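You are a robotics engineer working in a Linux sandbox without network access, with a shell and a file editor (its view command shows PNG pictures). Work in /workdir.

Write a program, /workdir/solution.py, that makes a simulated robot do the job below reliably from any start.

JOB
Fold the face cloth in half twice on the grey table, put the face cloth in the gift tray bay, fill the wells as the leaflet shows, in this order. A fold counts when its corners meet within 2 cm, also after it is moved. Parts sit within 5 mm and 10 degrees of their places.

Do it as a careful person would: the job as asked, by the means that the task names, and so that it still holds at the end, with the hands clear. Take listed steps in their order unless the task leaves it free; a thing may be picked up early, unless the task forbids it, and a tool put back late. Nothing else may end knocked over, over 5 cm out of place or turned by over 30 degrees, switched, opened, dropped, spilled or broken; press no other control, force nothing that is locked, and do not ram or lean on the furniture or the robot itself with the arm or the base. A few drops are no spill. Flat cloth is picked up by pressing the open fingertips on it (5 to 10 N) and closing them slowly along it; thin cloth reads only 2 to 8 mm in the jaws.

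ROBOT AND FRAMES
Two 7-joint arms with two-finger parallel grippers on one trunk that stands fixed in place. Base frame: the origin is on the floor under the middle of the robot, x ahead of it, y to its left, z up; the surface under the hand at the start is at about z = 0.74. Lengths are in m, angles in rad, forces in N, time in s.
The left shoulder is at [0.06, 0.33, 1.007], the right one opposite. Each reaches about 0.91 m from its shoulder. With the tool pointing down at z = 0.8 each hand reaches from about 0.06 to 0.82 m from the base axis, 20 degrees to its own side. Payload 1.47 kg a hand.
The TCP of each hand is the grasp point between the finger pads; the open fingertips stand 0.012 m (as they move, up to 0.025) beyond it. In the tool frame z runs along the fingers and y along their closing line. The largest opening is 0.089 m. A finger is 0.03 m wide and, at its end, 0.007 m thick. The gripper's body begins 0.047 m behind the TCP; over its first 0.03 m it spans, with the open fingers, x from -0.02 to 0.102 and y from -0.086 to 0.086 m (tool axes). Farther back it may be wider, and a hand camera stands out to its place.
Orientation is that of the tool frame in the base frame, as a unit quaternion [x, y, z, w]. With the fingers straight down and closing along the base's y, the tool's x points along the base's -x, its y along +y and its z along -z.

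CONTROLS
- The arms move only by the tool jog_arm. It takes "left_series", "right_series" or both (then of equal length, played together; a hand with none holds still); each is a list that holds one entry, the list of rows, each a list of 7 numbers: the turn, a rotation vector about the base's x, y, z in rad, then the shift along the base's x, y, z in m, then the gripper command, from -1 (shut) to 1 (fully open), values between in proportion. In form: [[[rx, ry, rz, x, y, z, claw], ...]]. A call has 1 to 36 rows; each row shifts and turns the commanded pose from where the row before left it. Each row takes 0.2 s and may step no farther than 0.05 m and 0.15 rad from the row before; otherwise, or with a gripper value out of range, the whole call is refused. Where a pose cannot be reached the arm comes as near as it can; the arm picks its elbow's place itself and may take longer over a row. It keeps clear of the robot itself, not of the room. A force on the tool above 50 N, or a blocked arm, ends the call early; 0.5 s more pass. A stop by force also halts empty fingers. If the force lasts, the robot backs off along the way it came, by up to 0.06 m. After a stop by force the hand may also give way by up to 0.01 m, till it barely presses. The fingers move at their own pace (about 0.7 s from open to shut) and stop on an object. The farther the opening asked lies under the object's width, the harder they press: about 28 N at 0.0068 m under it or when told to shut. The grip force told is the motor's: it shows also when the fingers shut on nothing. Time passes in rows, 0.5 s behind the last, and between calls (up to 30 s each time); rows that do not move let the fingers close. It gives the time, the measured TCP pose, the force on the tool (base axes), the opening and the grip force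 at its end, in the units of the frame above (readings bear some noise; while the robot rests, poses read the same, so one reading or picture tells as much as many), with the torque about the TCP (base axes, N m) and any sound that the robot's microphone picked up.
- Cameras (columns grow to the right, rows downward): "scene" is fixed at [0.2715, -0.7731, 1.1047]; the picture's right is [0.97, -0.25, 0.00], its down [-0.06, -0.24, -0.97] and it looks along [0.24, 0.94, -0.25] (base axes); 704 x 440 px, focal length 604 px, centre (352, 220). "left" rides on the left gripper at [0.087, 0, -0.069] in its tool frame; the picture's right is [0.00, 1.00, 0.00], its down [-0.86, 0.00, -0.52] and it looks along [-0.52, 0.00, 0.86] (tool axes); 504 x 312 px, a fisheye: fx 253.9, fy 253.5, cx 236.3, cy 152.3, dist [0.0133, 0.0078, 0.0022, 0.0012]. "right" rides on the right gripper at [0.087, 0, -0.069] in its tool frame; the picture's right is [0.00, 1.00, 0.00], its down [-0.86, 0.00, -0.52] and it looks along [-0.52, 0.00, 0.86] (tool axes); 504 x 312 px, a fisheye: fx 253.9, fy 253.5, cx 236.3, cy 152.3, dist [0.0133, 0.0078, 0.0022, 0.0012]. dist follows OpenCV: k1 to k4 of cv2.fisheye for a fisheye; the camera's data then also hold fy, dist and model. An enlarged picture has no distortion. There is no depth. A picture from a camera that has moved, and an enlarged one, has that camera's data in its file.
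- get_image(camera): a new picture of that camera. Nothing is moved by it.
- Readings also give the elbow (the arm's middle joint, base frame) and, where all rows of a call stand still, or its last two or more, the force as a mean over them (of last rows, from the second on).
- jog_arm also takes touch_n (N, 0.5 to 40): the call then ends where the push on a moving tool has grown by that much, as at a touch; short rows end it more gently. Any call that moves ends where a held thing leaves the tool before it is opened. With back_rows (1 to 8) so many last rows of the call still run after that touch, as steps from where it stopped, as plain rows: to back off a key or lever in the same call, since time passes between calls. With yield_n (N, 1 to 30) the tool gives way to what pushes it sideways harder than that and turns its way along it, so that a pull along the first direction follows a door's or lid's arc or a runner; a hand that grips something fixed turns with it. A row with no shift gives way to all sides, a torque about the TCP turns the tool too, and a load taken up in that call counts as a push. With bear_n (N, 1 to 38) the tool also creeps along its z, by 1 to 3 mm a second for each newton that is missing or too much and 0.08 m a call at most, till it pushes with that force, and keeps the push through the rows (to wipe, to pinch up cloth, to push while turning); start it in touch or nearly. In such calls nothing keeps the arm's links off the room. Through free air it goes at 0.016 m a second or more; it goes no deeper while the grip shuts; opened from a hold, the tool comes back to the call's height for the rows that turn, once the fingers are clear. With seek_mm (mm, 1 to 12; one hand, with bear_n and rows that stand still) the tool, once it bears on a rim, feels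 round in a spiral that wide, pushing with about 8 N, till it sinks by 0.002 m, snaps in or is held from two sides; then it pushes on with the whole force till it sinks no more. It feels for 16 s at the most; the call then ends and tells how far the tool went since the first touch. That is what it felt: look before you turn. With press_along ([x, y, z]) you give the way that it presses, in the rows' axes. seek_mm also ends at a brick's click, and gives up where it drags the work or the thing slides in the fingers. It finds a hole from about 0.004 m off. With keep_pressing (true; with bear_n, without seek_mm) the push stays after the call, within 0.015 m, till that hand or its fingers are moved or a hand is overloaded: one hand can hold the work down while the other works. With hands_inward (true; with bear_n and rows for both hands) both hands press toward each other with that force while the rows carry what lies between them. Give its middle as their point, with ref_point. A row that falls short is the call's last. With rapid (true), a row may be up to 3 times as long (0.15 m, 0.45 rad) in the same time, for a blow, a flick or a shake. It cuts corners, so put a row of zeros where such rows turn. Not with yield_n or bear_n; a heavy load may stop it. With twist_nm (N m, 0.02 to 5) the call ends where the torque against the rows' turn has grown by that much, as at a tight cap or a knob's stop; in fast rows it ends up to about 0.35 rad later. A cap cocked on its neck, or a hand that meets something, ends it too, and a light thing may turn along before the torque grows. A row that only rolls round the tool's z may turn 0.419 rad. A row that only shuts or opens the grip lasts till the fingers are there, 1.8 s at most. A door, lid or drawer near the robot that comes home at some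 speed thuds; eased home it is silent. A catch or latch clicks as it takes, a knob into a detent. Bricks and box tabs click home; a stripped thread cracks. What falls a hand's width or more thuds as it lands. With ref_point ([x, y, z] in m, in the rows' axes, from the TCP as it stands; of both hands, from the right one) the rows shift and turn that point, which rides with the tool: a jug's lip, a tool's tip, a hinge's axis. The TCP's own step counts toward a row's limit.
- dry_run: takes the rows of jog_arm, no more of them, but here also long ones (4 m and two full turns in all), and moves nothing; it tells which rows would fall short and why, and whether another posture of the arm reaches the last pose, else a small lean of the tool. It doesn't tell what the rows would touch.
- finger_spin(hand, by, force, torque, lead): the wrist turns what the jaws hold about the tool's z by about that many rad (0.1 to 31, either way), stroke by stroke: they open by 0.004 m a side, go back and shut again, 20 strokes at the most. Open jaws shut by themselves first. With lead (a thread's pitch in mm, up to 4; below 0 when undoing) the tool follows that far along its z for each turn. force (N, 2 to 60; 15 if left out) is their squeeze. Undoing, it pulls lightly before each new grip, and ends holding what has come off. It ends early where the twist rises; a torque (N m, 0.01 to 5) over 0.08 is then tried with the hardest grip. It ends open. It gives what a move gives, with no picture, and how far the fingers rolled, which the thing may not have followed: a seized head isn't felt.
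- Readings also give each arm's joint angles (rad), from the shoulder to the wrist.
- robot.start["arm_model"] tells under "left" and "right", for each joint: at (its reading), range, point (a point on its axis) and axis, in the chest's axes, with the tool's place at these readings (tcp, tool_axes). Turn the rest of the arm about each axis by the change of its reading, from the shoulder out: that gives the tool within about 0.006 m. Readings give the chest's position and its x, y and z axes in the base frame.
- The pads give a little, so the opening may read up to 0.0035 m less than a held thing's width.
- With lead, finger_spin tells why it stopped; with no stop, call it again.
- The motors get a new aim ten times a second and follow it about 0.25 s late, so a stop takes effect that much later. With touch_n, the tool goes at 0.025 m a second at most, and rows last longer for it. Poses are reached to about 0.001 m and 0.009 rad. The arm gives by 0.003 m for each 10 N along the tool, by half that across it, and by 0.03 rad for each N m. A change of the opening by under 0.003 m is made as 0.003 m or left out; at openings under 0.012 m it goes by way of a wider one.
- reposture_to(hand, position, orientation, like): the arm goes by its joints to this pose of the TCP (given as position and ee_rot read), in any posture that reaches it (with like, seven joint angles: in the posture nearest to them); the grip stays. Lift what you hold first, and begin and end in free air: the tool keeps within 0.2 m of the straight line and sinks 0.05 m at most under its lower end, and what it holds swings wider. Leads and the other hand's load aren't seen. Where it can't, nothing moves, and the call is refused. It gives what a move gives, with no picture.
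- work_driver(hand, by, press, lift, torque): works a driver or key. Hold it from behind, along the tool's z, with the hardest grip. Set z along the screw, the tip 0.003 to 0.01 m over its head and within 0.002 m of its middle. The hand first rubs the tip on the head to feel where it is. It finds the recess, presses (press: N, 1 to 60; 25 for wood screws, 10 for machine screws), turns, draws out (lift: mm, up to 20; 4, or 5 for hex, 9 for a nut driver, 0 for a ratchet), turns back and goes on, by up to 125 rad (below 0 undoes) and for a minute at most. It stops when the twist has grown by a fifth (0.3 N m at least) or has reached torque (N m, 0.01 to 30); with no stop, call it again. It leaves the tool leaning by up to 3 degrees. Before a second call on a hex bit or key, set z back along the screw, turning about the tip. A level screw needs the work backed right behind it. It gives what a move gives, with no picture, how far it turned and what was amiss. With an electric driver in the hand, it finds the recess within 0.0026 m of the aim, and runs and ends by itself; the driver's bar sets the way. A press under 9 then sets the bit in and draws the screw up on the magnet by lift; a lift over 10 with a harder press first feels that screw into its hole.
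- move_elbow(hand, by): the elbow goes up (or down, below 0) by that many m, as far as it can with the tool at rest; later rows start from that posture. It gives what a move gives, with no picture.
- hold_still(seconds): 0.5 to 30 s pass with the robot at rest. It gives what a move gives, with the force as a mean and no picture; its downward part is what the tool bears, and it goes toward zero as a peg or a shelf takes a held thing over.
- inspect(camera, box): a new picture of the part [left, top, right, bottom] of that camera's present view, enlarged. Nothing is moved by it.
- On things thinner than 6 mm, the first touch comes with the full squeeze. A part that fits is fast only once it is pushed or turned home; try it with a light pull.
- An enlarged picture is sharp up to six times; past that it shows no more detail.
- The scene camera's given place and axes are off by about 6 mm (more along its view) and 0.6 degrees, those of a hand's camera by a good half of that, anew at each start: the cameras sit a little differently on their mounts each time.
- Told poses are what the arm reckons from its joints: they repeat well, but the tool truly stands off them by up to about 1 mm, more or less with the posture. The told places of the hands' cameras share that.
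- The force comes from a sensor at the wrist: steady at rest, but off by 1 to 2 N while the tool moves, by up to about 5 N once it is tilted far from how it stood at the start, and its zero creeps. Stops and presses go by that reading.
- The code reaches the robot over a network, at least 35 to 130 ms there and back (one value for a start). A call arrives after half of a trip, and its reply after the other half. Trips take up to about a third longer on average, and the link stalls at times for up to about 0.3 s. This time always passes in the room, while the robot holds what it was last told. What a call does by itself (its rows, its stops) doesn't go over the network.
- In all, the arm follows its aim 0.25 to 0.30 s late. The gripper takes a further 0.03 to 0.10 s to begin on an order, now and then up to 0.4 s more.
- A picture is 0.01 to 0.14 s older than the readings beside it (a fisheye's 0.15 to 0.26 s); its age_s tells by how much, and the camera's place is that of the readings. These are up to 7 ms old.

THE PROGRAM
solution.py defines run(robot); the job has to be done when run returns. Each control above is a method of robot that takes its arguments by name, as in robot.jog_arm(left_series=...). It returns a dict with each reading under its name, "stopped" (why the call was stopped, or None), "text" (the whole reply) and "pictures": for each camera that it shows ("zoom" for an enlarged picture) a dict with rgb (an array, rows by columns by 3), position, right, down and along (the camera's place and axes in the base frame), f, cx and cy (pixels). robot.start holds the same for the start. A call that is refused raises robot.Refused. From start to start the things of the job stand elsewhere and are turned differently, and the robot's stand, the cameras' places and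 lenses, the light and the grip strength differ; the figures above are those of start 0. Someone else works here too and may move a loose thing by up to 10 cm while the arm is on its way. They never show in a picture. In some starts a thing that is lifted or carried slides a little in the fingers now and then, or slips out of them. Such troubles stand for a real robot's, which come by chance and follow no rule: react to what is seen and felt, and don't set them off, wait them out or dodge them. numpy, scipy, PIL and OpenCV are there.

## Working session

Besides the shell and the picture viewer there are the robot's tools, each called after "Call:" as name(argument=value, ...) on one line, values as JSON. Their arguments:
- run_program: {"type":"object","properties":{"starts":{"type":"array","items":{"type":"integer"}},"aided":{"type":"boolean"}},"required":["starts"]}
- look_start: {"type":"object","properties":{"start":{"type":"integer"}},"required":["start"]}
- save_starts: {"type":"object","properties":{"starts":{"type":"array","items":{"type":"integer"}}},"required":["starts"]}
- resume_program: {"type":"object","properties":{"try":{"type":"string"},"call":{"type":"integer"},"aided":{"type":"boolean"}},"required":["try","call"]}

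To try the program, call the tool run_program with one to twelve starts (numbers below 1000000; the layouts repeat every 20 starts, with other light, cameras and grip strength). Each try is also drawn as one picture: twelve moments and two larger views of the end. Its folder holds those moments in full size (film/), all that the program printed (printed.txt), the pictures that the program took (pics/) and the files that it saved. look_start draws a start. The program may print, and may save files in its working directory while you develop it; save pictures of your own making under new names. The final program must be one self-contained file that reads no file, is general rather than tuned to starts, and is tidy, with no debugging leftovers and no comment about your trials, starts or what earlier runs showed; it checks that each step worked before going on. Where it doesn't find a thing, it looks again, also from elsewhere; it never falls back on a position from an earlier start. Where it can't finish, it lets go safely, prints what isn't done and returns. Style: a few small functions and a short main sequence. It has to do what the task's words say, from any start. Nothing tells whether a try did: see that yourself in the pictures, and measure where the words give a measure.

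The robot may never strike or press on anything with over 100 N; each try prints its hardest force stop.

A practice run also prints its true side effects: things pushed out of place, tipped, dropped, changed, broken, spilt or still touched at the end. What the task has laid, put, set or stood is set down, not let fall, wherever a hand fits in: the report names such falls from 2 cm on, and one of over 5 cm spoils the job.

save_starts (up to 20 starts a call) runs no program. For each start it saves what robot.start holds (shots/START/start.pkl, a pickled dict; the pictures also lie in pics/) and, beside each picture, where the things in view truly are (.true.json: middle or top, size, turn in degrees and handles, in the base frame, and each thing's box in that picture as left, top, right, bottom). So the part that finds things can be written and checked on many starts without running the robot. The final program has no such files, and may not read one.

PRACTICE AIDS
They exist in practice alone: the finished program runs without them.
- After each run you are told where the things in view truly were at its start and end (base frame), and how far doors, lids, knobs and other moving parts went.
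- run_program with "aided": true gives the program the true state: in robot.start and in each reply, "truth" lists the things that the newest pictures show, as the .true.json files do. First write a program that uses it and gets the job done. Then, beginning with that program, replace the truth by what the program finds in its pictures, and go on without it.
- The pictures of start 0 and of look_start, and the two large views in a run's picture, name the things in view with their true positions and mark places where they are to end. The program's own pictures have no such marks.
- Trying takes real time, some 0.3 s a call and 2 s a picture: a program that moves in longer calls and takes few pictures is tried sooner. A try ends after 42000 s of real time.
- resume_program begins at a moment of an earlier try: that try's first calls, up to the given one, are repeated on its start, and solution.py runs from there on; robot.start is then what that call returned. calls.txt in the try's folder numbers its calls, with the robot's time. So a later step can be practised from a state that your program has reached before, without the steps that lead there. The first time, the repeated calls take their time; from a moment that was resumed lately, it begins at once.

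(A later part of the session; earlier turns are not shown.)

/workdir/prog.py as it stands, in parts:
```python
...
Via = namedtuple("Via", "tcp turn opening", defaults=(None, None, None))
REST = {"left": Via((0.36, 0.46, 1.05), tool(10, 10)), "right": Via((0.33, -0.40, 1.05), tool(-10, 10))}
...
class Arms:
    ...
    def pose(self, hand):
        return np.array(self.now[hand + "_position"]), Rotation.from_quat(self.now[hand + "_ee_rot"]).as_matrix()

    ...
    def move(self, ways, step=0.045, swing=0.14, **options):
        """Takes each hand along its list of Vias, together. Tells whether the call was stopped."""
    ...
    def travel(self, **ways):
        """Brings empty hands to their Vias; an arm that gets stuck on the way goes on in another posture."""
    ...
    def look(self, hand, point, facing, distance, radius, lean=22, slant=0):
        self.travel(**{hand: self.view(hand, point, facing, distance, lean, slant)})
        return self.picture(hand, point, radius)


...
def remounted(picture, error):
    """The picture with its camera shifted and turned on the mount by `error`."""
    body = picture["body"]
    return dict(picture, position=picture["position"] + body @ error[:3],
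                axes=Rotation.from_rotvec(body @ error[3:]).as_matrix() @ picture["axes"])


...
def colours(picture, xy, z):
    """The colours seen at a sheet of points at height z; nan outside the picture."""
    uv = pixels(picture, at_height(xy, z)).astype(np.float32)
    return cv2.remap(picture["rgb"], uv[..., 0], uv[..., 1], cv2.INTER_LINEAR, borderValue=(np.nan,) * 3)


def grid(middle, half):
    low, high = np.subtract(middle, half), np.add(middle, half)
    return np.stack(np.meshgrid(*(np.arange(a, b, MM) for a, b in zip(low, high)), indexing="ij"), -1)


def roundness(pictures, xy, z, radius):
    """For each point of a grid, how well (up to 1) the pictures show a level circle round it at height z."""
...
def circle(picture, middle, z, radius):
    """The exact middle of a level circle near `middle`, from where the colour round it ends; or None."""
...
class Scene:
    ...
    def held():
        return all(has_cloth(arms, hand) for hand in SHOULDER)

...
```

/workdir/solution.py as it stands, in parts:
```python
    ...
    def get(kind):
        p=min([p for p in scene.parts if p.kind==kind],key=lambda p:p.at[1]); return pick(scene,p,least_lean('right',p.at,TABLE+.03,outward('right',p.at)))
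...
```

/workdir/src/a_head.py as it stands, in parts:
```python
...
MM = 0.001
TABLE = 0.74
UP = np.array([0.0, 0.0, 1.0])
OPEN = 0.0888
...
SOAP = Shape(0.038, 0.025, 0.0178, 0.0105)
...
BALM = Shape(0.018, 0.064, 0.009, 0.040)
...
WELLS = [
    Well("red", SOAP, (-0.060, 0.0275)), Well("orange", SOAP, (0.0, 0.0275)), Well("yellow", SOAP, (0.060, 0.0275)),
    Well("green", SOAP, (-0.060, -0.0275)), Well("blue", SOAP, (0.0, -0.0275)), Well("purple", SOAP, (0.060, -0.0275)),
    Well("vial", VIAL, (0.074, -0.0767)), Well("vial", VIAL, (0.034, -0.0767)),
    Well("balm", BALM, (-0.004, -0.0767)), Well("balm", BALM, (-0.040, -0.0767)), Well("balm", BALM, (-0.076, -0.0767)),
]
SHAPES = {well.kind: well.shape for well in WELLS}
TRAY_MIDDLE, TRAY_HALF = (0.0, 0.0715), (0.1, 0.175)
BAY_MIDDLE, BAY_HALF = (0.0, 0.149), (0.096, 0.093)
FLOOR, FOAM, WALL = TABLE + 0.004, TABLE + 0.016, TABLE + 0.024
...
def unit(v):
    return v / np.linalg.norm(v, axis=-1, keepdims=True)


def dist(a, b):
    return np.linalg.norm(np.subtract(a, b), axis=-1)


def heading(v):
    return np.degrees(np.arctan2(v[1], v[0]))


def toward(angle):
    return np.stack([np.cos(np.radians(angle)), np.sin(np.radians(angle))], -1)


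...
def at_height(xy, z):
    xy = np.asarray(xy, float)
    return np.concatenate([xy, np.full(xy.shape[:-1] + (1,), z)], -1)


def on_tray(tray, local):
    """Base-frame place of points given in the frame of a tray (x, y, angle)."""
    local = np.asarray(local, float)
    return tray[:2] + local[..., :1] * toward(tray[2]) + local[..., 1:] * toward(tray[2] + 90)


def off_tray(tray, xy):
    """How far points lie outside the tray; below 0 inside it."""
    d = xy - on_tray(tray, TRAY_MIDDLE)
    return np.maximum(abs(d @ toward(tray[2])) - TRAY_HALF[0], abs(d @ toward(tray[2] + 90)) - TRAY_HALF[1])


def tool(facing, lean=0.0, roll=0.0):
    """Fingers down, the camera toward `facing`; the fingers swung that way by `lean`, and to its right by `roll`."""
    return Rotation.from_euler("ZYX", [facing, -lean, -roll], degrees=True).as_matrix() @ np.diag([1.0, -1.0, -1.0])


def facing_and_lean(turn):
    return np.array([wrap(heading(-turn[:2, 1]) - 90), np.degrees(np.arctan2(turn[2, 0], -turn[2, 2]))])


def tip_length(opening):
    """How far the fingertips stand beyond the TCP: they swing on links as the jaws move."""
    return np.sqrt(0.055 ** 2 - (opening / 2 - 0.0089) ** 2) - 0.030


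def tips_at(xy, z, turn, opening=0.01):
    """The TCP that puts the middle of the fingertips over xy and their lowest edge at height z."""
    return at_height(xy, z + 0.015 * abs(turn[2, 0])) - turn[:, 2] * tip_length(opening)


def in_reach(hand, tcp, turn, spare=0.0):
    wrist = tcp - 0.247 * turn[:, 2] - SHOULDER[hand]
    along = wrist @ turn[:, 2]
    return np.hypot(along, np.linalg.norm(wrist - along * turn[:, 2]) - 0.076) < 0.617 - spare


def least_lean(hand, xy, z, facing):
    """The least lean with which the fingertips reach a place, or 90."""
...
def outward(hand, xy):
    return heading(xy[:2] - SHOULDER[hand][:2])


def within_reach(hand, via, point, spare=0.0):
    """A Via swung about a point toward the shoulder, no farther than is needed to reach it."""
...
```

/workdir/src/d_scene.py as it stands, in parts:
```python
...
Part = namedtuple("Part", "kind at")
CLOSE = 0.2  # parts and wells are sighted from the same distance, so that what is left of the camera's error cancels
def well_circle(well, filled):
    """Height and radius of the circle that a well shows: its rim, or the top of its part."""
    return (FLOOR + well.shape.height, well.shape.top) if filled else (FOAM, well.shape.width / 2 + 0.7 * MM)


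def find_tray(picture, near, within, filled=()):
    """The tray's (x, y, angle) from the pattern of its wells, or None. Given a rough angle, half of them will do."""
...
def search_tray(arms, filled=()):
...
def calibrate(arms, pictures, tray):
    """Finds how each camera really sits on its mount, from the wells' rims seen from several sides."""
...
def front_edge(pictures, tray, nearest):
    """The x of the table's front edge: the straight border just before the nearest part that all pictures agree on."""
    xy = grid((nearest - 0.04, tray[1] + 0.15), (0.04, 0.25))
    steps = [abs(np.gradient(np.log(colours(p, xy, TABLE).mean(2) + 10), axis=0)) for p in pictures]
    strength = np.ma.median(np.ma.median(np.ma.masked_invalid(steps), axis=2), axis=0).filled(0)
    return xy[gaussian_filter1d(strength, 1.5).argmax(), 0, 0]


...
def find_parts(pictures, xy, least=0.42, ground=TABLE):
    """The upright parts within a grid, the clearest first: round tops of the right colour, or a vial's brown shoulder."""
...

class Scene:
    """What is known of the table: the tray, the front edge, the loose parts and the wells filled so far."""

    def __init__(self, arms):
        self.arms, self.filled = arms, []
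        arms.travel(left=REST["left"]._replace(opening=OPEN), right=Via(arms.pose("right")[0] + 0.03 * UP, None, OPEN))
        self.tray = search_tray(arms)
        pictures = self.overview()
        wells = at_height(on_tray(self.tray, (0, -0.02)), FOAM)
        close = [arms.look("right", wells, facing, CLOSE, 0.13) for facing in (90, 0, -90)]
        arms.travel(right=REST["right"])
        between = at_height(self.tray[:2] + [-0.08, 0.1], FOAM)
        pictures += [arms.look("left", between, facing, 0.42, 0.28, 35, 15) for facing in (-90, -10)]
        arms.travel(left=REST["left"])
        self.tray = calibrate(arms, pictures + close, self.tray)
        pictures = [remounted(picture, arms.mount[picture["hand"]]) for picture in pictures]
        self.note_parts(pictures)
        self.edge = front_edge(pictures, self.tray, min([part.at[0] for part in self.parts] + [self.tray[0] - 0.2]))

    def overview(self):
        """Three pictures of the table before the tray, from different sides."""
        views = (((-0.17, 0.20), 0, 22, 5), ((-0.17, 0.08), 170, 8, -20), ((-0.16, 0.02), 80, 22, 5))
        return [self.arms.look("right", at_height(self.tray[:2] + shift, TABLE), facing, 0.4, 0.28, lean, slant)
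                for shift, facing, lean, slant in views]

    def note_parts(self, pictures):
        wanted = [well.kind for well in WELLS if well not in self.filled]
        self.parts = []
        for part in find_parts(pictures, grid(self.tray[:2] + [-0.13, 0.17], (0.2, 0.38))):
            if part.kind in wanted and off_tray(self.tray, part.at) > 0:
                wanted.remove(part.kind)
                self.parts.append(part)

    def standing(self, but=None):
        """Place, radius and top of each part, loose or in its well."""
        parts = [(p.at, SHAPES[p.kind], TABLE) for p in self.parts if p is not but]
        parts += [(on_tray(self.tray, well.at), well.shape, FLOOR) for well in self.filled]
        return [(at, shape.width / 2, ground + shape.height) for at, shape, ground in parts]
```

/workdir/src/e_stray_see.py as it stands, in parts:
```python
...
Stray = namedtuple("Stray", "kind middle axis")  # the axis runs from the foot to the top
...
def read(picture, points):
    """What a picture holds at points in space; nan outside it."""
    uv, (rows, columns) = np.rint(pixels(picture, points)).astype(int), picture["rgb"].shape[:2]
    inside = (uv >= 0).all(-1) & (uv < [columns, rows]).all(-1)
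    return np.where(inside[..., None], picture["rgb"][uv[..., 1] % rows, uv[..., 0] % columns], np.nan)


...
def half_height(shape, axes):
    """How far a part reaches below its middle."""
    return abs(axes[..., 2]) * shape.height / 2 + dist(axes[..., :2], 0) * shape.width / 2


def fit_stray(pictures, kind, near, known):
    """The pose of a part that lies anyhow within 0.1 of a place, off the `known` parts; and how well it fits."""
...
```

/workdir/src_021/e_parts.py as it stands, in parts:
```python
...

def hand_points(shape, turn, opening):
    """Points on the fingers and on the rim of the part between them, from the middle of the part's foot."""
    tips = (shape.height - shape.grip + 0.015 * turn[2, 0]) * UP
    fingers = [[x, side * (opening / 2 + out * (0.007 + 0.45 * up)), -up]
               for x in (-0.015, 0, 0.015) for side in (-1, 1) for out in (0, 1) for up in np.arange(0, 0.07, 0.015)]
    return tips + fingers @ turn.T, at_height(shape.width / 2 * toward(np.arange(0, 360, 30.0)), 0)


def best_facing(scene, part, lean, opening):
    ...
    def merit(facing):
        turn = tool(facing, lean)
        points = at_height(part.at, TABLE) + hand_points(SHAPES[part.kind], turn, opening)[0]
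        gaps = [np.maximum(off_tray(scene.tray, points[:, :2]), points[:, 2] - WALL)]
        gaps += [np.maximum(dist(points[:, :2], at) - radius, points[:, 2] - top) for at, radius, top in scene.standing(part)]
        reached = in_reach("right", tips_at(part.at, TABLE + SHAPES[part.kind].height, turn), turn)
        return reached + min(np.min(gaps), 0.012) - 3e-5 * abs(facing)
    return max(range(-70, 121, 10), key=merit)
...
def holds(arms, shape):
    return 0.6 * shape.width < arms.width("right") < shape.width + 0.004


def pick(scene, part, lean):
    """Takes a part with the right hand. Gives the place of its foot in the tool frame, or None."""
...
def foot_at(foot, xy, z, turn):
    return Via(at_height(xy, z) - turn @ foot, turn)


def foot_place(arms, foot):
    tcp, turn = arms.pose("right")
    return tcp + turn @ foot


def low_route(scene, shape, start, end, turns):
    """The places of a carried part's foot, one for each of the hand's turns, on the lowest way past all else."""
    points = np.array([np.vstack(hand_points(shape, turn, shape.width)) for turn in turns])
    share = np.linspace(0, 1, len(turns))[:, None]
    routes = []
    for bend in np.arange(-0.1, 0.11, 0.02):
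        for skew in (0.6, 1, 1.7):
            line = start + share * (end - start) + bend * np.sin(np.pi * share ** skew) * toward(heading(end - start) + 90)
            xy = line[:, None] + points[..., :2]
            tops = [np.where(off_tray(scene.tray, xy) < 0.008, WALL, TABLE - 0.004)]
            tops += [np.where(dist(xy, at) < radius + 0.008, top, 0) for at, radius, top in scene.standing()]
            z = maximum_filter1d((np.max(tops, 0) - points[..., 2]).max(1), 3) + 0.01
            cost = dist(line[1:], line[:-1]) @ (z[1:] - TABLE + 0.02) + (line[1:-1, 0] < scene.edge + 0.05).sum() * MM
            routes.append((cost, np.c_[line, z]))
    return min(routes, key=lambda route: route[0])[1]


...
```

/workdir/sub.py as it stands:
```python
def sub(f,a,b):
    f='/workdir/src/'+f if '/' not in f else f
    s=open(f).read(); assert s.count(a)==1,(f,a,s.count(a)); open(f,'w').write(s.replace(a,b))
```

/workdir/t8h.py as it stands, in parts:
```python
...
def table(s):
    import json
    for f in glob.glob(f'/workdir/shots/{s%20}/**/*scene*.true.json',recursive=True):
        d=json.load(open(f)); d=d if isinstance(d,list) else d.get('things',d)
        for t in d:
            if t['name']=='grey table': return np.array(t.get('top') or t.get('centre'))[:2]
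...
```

```bash
cd /workdir; cp -r src src_022; python3 - <<'E'
s=open('src/d_scene.py').read()
a=s.index('class Scene:')
s=s[:a]+'''class Scene:
    """What is known of the table: the tray, the front edge, the parts that stand on it and the wells filled so far."""

    def __init__(self, arms):
        self.arms, self.filled, self.bay_top, self.lost = arms, [], FLOOR, []
        arms.travel(left=REST["left"]._replace(opening=OPEN), right=Via(arms.pose("right")[0] + 0.03 * UP, None, OPEN))
        self.tray = search_tray(arms)
        pictures = self.overview()
        wells = at_height(on_tray(self.tray, (0, -0.02)), FOAM)
        close = [arms.look("right", wells, facing, CLOSE, 0.13) for facing in (90, 0, -90)]
        arms.travel(right=REST["right"])
        between = at_height(self.tray[:2] + [-0.08, 0.1], FOAM)
        pictures += [arms.look("left", between, facing, 0.42, 0.28, 35, 15) for facing in (-90, -10)]
        arms.travel(left=REST["left"])
        self.tray = calibrate(arms, pictures + close, self.tray)
        pictures = [remounted(picture, arms.mount[picture["hand"]]) for picture in pictures]
        self.front = self.tray[:2] + [-0.13, 0.17]
        self.note_parts(pictures)
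        self.edge = front_edge(pictures, self.tray, min([part.at[0] for part in self.parts] + [self.tray[0] - 0.2]))

    def overview(self):
        """Three pictures of the table before the tray, from different sides."""
        views = (((-0.17, 0.20), 0, 22, 5), ((-0.17, 0.08), 170, 8, -20), ((-0.16, 0.02), 80, 22, 5))
        return [self.arms.look("right", at_height(self.tray[:2] + shift, TABLE), facing, 0.4, 0.28, lean, slant)
                for shift, facing, lean, slant in views]

    def all_round(self, xy):
        """Three slanting pictures of a place."""
        return [self.arms.look("right", at_height(xy, FOAM), outward("right", xy) + turned, 0.28, 0.13, 42, 28)
                for turned in (-75, 0, 75)]

    def missing(self):
        """The kinds of the parts that neither stand on the table nor sit in their wells."""
        kinds = [well.kind for well in WELLS if well not in self.filled]
        for part in self.parts:
            kinds.remove(part.kind)
        return kinds

    def note_parts(self, pictures):
        self.parts = []
        for part in find_parts(pictures, grid(self.front, (0.2, 0.38))):
            if part.kind in self.missing() and off_tray(self.tray, part.at) > 0:
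                self.parts.append(part)

    def note_tray(self):
        self.arms.asked["right"] = OPEN
        picture = self.arms.look("right", at_height(self.tray[:2], FOAM), 0, 0.36, 0.24, 26, 5)
        tray = find_tray(picture, self.tray, 0.12, self.filled)
        self.tray = search_tray(self.arms, self.filled) if tray is None else tray

    def note_wells(self):
        """Sees which wells hold their part. One that was not put in by hand has to show its top clearly in place."""
        middle = at_height(on_tray(self.tray, (0, -0.03)), FOAM)
        pictures = [self.arms.look("right", middle, facing, 0.26, 0.13, 26, 10) for facing in (-60, 20, 100)]
        seen = find_parts(pictures, grid(middle[:2], 0.13), 0.3, FLOOR)

        def holds_part(well):
            at = on_tray(self.tray, well.at)
            sharp = roundness(pictures, grid(at, 0.03), *well_circle(well, True))[28:33, 28:33].max() > 0.65
            return any(part.kind == well.kind and dist(part.at, at) < 0.008 for part in seen) and (sharp or well in self.filled)
        self.filled = [well for well in WELLS if holds_part(well)]

    def standing(self, but=None):
        """Place, radius and top of each part, loose or in its well."""
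        parts = [(p.at, SHAPES[p.kind], TABLE) for p in self.parts if p is not but]
        parts += [(on_tray(self.tray, well.at), well.shape, FLOOR) for well in self.filled]
        return [(at, shape.width / 2, ground + shape.height) for at, shape, ground in parts]

    def obstacles(self, xy, but=None):
        """For each thing on the table, how far the places lie beside it, and the height of its top."""
        off, across = off_tray(self.tray, xy), (xy - self.tray[:2]) @ toward(self.tray[2] + 90)
        tray = [(off, FOAM), (np.maximum(off, -off - 0.004), WALL), (np.maximum(off, BAY_START - across), self.bay_top)]
        return tray + [(dist(xy, at) - radius, top) for at, radius, top in self.standing(but)]

    def room(self, points, but=None):
        """The least gap between a set of points in space and the things on the table."""
        gaps = [np.maximum(beside, points[..., 2] - top) for beside, top in self.obstacles(points[..., :2], but)]
        return np.min(gaps, 0).min(-1)
'''
open('src/d_scene.py','w').write(s)
from sub import sub
sub('a_head.py','BAY_MIDDLE, BAY_HALF = (0.0, 0.149), (0.096, 0.093)','BAY_MIDDLE, BAY_START = (0.0, 0.149), 0.056')
sub('e_parts.py','''        points = at_height(part.at, TABLE) + hand_points(SHAPES[part.kind], turn, opening)[0]
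        gaps = [np.maximum(off_tray(scene.tray, points[:, :2]), points[:, 2] - WALL)]
        gaps += [np.maximum(dist(points[:, :2], at) - radius, points[:, 2] - top) for at, radius, top in scene.standing(part)]
        reached = in_reach("right", tips_at(part.at, TABLE + SHAPES[part.kind].height, turn), turn)
        return reached + min(np.min(gaps), 0.012) - 3e-5 * abs(facing)''','''        room = scene.room(at_height(part.at, TABLE) + hand_points(SHAPES[part.kind], turn, opening)[0], part)
        reached = in_reach("right", tips_at(part.at, TABLE + SHAPES[part.kind].height, turn), turn)
        return reached + min(room, 0.012) - 3e-5 * abs(facing)''')
sub('e_parts.py','''def hand_points(shape, turn, opening):
    """Points on the fingers and on the rim of the part between them, from the middle of the part's foot."""
    tips = (shape.height - shape.grip + 0.015 * turn[2, 0]) * UP
    fingers = [[x, side * (opening / 2 + out * (0.007 + 0.45 * up)), -up]
               for x in (-0.015, 0, 0.015) for side in (-1, 1) for out in (0, 1) for up in np.arange(0, 0.07, 0.015)]
    return tips + fingers @ turn.T, at_height''','''def finger_points(turn, opening):
    """Points on the fingers, from the middle of their tips."""
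    return [[x, side * (opening / 2 + out * (0.007 + 0.45 * up)), -up]
            for x in (-0.015, 0, 0.015) for side in (-1, 1) for out in (0, 1) for up in np.arange(0, 0.07, 0.015)] @ turn.T


def hand_points(shape, turn, opening):
    """Points on the fingers and on the rim of the part between them, from the middle of the part's foot."""
    tips = (shape.height - shape.grip + 0.015 * turn[2, 0]) * UP
    return tips + finger_points(turn, opening), at_height''')
s=open('src/e_parts.py').read()
a=s.index('def low_route'); 
s=s[:a]+'''def low_route(scene, points, start, end):
    """The lowest way past all else for a load; `points` are on the load and the fingers, a set for each step."""
    share = np.linspace(0, 1, len(points))[:, None]
    routes = []
    for bend in np.arange(-0.1, 0.11, 0.02):
        for skew in (0.6, 1, 1.7):
            line = start + share * (end - start) + bend * np.sin(np.pi * share ** skew) * toward(heading(end - start) + 90)
            tops = [np.where(beside < 0.008, top, TABLE - 0.004) for beside, top in scene.obstacles(line[:, None] + points[..., :2])]
            z = maximum_filter1d((np.max(tops, 0) - points[..., 2]).max(1), 3) + 0.01
            cost = dist(line[1:], line[:-1]) @ (z[1:] - TABLE + 0.02) + (line[1:-1, 0] < scene.edge + 0.05).sum() * MM
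            routes.append((cost, np.c_[line, z]))
    return min(routes, key=lambda route: route[0])[1]


def follow(scene, shape, foot, way):
    """Moves the held part along a way. Tells whether it is still held; if not, notes where it was lost."""
    arms = scene.arms
    kept = not arms.move({"right": [*way, Via()]}, step=0.03) and holds(arms, shape)
    if not kept:
        scene.lost.insert(0, foot_place(arms, foot)[:2])
    return kept


def turns_to(arms, turn, count):
    return [tool(*angles) for angles in np.linspace(facing_and_lean(arms.pose("right")[1]), facing_and_lean(turn), count)]


def carry(scene, shape, foot, xy, turn):
    """Brings the held part low over xy, where a slip does least harm. Tells whether it is still held."""
    start = foot_place(scene.arms, foot)[:2]
    turns = turns_to(scene.arms, turn, 5 + int(dist(start, xy) / 0.022))
    route = low_route(scene, np.array([np.vstack(hand_points(shape, t, shape.width)) for t in turns]), start, xy)
    return follow(scene, shape, foot, [foot_at(foot, place[:2], place[2], t) for place, t in zip([route[0], *route], [turns[0], *turns])])


def let_go(arms, shape):
    """Lets go of a part, and draws the fingers back along themselves before they rise."""
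    tcp, turn = arms.pose("right")
    back = tcp - 0.05 * turn[:, 2] * (turn[2, 2] > -0.88)
    arms.move({"right": [Via(opening=shape.width + 0.007), Via(), Via(back), Via(at_height(back[:2], max(back[2], TABLE + 0.12)))]})


def set_down(scene, kind, foot, xy):
    """Stands the held part on the table. Tells whether it got there."""
    arms, shape = scene.arms, SHAPES[kind]
    turn = arms.pose("right")[1]
    arrived = carry(scene, shape, foot, xy, turn)
    if arrived:
        arms.move({"right": [foot_at(foot, xy, TABLE - 0.006, turn)]}, touch_n=3)
        scene.parts.append(Part(kind, xy))
    let_go(arms, shape)
    return arrived


def free_spot(scene, near, below_y=np.inf):
    """A roomy place on the table before the tray, and not far from `near`."""
    xy = grid((scene.edge + 0.1, scene.tray[1] + 0.08), (0.07, 0.16))[::4, ::4].reshape(-1, 2)
    room = np.minimum(np.min([beside for beside, _ in scene.obstacles(xy)], 0), below_y - xy[:, 1] + 0.045)
    return xy[(np.minimum(room, 0.045) - 0.03 * dist(xy, near)).argmax()]


def sight_well(scene, well, facing):
    """Where an empty well lies exactly, after bringing the tray's place up to date; None if it is not seen there."""
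    picture = scene.arms.look("right", at_height(on_tray(scene.tray, well.at), FOAM), facing, CLOSE, 0.13)
    tray = find_tray(picture, scene.tray, 0.025, scene.filled)
    if tray is None:
        return None
    scene.tray = tray
    return circle(picture, on_tray(tray, well.at), *well_circle(well, False))


def insert(arms, foot, xy, turn):
    """Lowers the held part into a well, feeling for it if it meets the rim. Tells whether it is in."""
    arms.move({"right": [foot_at(foot, xy, FOAM + 0.01, turn), Via()]}, step=0.02)
    miss = xy - foot_place(arms, foot)[:2]
    tcp, turn = arms.pose("right")
    over = tcp + at_height(miss, -0.002)
    arms.move({"right": [Via(over, turn), Via(over - (FOAM + 0.01 - FLOOR) * UP)]}, touch_n=3)
    if foot_place(arms, foot)[2] > FLOOR + 0.005:
        feel = {"seek_mm": 5} if foot_place(arms, foot)[2] > FOAM - 0.002 else {}
        arms.move({"right": [Via()] * 4}, bear_n=6, press_along=[0, 0, -1], **feel)
    return foot_place(arms, foot)[2] < FLOOR + 0.007


def fill(scene, well):
    """One attempt to bring a part into its well. Tells whether it is in."""
    arms, facing = scene.arms, (scene.tray[2] + 90) % 180 - 90
    parts = [p for p in scene.parts if p.kind == well.kind]
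    xy = sight_well(scene, well, facing) if parts else None
    if xy is None:
        return False
    part = min(parts, key=lambda p: dist(p.at, xy))
    lean = max(least_lean("right", xy, FLOOR + 0.03, facing),
               least_lean("right", part.at, TABLE + 0.03, outward("right", part.at)))
    foot = pick(scene, part, lean)
    if foot is None:
        return False
    arrived = carry(scene, well.shape, foot, xy, tool(facing, lean))
    if arrived and not (insert(arms, foot, xy, tool(facing, lean)) and holds(arms, well.shape)):
        set_down(scene, well.kind, foot, free_spot(scene, xy))
        return False
    let_go(arms, well.shape)
    scene.filled += [well] * arrived
    return arrived
'''
open('src/e_parts.py','w').write(s)
E
mv src/e_stray_see.py src/e_stray.py; cat >> src/e_stray.py <<'E'


def which_way_up(picture, stray):
    """A part that lies level on the table with its axis settled, from a close picture straight above it."""
    shape, (middle, axis) = SHAPES[stray.kind], stray[1:]
    if shape is SOAP and axis[2]:
        boss = roundness([picture], grid(middle[:2], 0.03), TABLE + shape.height, 0.0075)[26:35, 26:35].max()
        return stray._replace(axis=UP if boss > 0.25 else -UP)
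    if shape is BALM and not axis[2]:
        strip = grid((0, 0), (0.024, 0.005))
        xy = middle[:2] + strip[..., :1] * axis[:2] + strip[..., 1:] * toward(heading(axis) + 90)
        light = colours(picture, xy, TABLE + shape.width).mean(2)
        line = np.median(cv2.morphologyEx(light, cv2.MORPH_BLACKHAT, np.ones((5, 1))), 1)
        return stray._replace(axis=axis if line[-12:-3].max() > line[3:12].max() else -axis)
    return stray


def find_stray(scene, kind, spots):
    """Looks round each spot in turn for a part that is not where it is known to be. None if there is none."""
    scene.arms.asked["right"] = OPEN
    for spot in spots:
        stray, score = fit_stray(scene.all_round(spot), kind, spot, scene.standing())
        if score > 0.4 and dist(stray.middle[:2], spot) > 0.05:
            spot = stray.middle[:2]
            stray, score = fit_stray(scene.all_round(spot), kind, spot, scene.standing())
        if score > 0.45 and stray.middle[1] > scene.tray[1] - 0.15:
            return stray
    return None


# ---------------------------------------------------------------- putting a fallen part right

TURNING_LEANS = (-30, 60)


def turning_room(scene, xy, facing):
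    """How much room the hand has to turn a part over at places of the table; below 0 where it does not reach."""
    body = [[x, y, -back] for x in (-0.03, 0.04, 0.11) for y in (-0.06, 0, 0.06) for back in (0.07, 0.11, 0.15)]
    turns = [tool(facing, lean) for lean in np.linspace(*TURNING_LEANS, 4)]
    points = np.vstack([np.r_[finger_points(turn, 0.055), body @ turn.T] for turn in turns] + [np.outer((-0.04, 0.04), turns[1][:, 0])])
    reached = [all(in_reach("right", tips_at(at, TABLE, turn), turn, 0.02) for turn in turns[::3]) for at in xy]
    return np.minimum(scene.room(at_height(xy, TABLE + 0.012)[:, None] + points), xy[:, 0] - scene.edge - 0.04) - np.logical_not(reached)


def turning_place(scene, near):
    """The place and facing with most room for turning a part over."""
    xy = grid((scene.edge + 0.11, scene.tray[1] + 0.15), (0.05, 0.21))[::20, ::20].reshape(-1, 2)
    merits = {facing: np.minimum(turning_room(scene, xy, facing), 0.025) - 0.01 * dist(xy, near) for facing in range(30, 121, 15)}
    facing = max(merits, key=lambda facing: merits[facing].max())
    return xy[merits[facing].argmax()], facing


def take(scene, stray, tips, turn):
    """Closes the fingers on a part with their tips at a point, or as low as they get. Gives its middle in the tool frame."""
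    arms, shape = scene.arms, SHAPES[stray.kind]
    opening, grasp = shape.width + 0.018, tips - turn[:, 2] * tip_length(shape.width)
    back = grasp - 0.07 * turn[:, 2]
    arms.travel(right=Via(at_height(back[:2], TABLE + 0.14), turn, opening))
    arms.move({"right": [Via(back, turn), Via(grasp - 0.03 * turn[:, 2]), Via()]})
    if arms.move({"right": [Via(grasp, turn)]}, touch_n=4):
        arms.move({"right": [Via(arms.pose("right")[0] + 0.0015 * UP)]})
    arms.move({"right": [Via(opening=0.0), Via()]})
    tcp, turn = arms.pose("right")
    return (stray.middle - tcp) @ turn * [1, 0, 1] if holds(arms, shape) else None


def move_aside(scene, stray):
    """Takes a part as it lies, across its axis, and lays it where it can be turned over. Gives that place."""
    arms, shape, upright = scene.arms, SHAPES[stray.kind], abs(stray.axis[2]) > 0.75
    depth = 0.002 if shape is SOAP else -0.005 if upright else 0.006

    def hold(facing, shift):
        lean = min(least_lean("right", stray.middle[:2], TABLE + 0.03, facing), 30)
        turn = within_reach("right", Via(tips_at(stray.middle[:2], TABLE + 0.02, tool(facing, lean)), tool(facing, lean)), stray.middle).turn
        tips = stray.middle + shift * stray.axis - depth * UP + 0.015 * turn[2, 0] * at_height(toward(facing), 1)
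        room = scene.room(tips + finger_points(turn, shape.width + 0.018) + 0.004 * UP)
        return min(room, 0.005) - 0.1 * abs(shift) + 0.02 * -turn[2, 2], tips, turn

    facings = range(-70, 121, 10) if upright else [f for f in (heading(stray.axis) + np.arange(-360, 361, 180)) if -95 < f < 130]
    shifts = (0,) if upright or shape is SOAP else (-0.02, -0.01, 0, 0.01 * (shape is BALM))
    _, tips, turn = max((hold(facing, shift) for facing in facings for shift in shifts), key=lambda way: way[0])
    xy, facing = turning_place(scene, stray.middle[:2])
    middle = take(scene, stray, tips, turn)
    if middle is not None:
        tilt = Rotation.align_vectors(UP * np.sign(stray.axis[2]) if upright and shape is not SOAP else stray.axis * [1, 1, upright], stray.axis)[0]
        lean = np.clip(facing_and_lean(tilt.as_matrix() @ turn)[1], -5, 45)
        turns = turns_to(arms, tool(facing, lean), 8 + int(dist(xy, stray.middle[:2]) / 0.022))
        ends = np.outer((-0.5, 0, 0.5), shape.height * stray.axis @ turn)
        points = np.array([np.r_[finger_points(t, shape.width), ends @ t.T - shape.width / 2 * UP] for t in turns])
        route = low_route(scene, points, stray.middle[:2], xy) + 0.008 * UP
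        rise = Via(arms.pose("right")[0] + 0.02 * UP)
        if follow(scene, shape, middle, [rise] + [foot_at(middle, place[:2], place[2], t) for place, t in zip(route, turns)]):
            arms.move({"right": [foot_at(middle, xy, TABLE, turns[-1])]}, touch_n=3)
    here = arms.pose("right")[0][:2]
    let_go(arms, shape)
    return here


def quarter_turn(scene, stray, facing):
    """Tips a part over by a right angle toward `facing` or away from it, whichever brings its top upward."""
    arms, shape = scene.arms, SHAPES[stray.kind]
    forward = stray.axis[2] or stray.axis[:2] @ toward(facing) > 0
    ahead, (first, last) = at_height(toward(facing), 0), TURNING_LEANS[::1 if forward else -1]
    sinking = -ahead if forward else ahead
    before, after = half_height(shape, stray.axis), shape.width / 2 if stray.axis[2] else shape.height / 2
    below, beyond = (height - 0.002 - 0.015 * abs(np.sin(np.radians(lean))) for height, lean in ((before, first), (after, last)))
    middle = take(scene, stray, stray.middle - below * UP + min(beyond, 0.01) * sinking, tool(facing, first))
    if middle is not None:
        angles = np.linspace(0, np.pi / 2, 7)
        way = [foot_at(middle, stray.middle[:2], TABLE + 0.007 + before * np.cos(a) + after * np.sin(a), tool(facing, lean))
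               for a, lean in zip(angles, np.linspace(first, last, 7))]
        if follow(scene, shape, middle, way):
            arms.move({"right": [foot_at(middle, stray.middle[:2], TABLE + after - 0.005, tool(facing, last))]}, touch_n=2)
    let_go(arms, shape)
    return Stray(stray.kind, at_height(stray.middle[:2], TABLE + after), sinking if stray.axis[2] else UP)


def settled(scene, stray):
    """The exact pose of a part that rests on the bare table, standing or lying; None if it leans or rests on something."""
    shape, rise = SHAPES[stray.kind], abs(stray.axis[2])
    axis = UP * np.sign(stray.axis[2]) if rise > 0.7 else unit(stray.axis * [1, 1, 0])
    middle = at_height(stray.middle[:2], TABLE + half_height(shape, axis))
    if off_tray(scene.tray, middle[:2]) < shape.width / 2 or axis @ stray.axis < 0.85 or stray.middle[2] > middle[2] + 0.01:
        return None
    return which_way_up(scene.arms.look("right", middle + half_height(shape, axis) * UP, 20, 0.16, 0.05), Stray(stray.kind, middle, axis))


def stand_up(scene, kind):
    """Finds a missing part and stands it upright on the table. Tells whether it was found."""
    spots = [scene.tray[:2], *[np.array([scene.edge + 0.1, scene.tray[1] + y]) for y in (-0.04, 0.13, 0.3)],
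             on_tray(scene.tray, BAY_MIDDLE), scene.tray[:2] + [-0.05, 0.34]]
    for _ in range(7):
        stray = find_stray(scene, kind, scene.lost[:2] + spots)
        if stray is None:
            return
        level = settled(scene, stray)
        if level is not None and level.axis[2] > 0:
            return scene.parts.append(Part(kind, level.middle[:2]))
        facings = [] if level is None else range(30, 121, 15) if level.axis[2] else [(heading(level.axis) - 15) % 180 + 15]
        facings = [f for f in facings if f < 135 and turning_room(scene, level.middle[None, :2], f)[0] > 0.004]
        if facings:
            turned = quarter_turn(scene, level, facings[len(facings) // 2])
            if level.axis[2]:
                quarter_turn(scene, turned, facings[len(facings) // 2])
        scene.lost.insert(0, level.middle[:2] if facings else move_aside(scene, level or stray))


def tidy_up(scene):
    """Looks at everything afresh, and stands the parts that are astray on the table again."""
    scene.note_tray()
    scene.note_wells()
    scene.note_parts(scene.overview())
    for kind in scene.missing():
        stand_up(scene, kind)
    scene.lost = []
E
cat > src/z_main.py <<'E'


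# ---------------------------------------------------------------- the job

def fill_wells(scene):
    failures = dict.fromkeys(WELLS, 0)
    for _ in range(3):
        for well in WELLS:
            while well not in scene.filled and failures[well] < 4:
                if not fill(scene, well):
                    failures[well] += 1
                    tidy_up(scene)
        scene.note_wells()
        if len(scene.filled) == len(WELLS):
            return
E
sh build.sh
```

```text
(no output)
```

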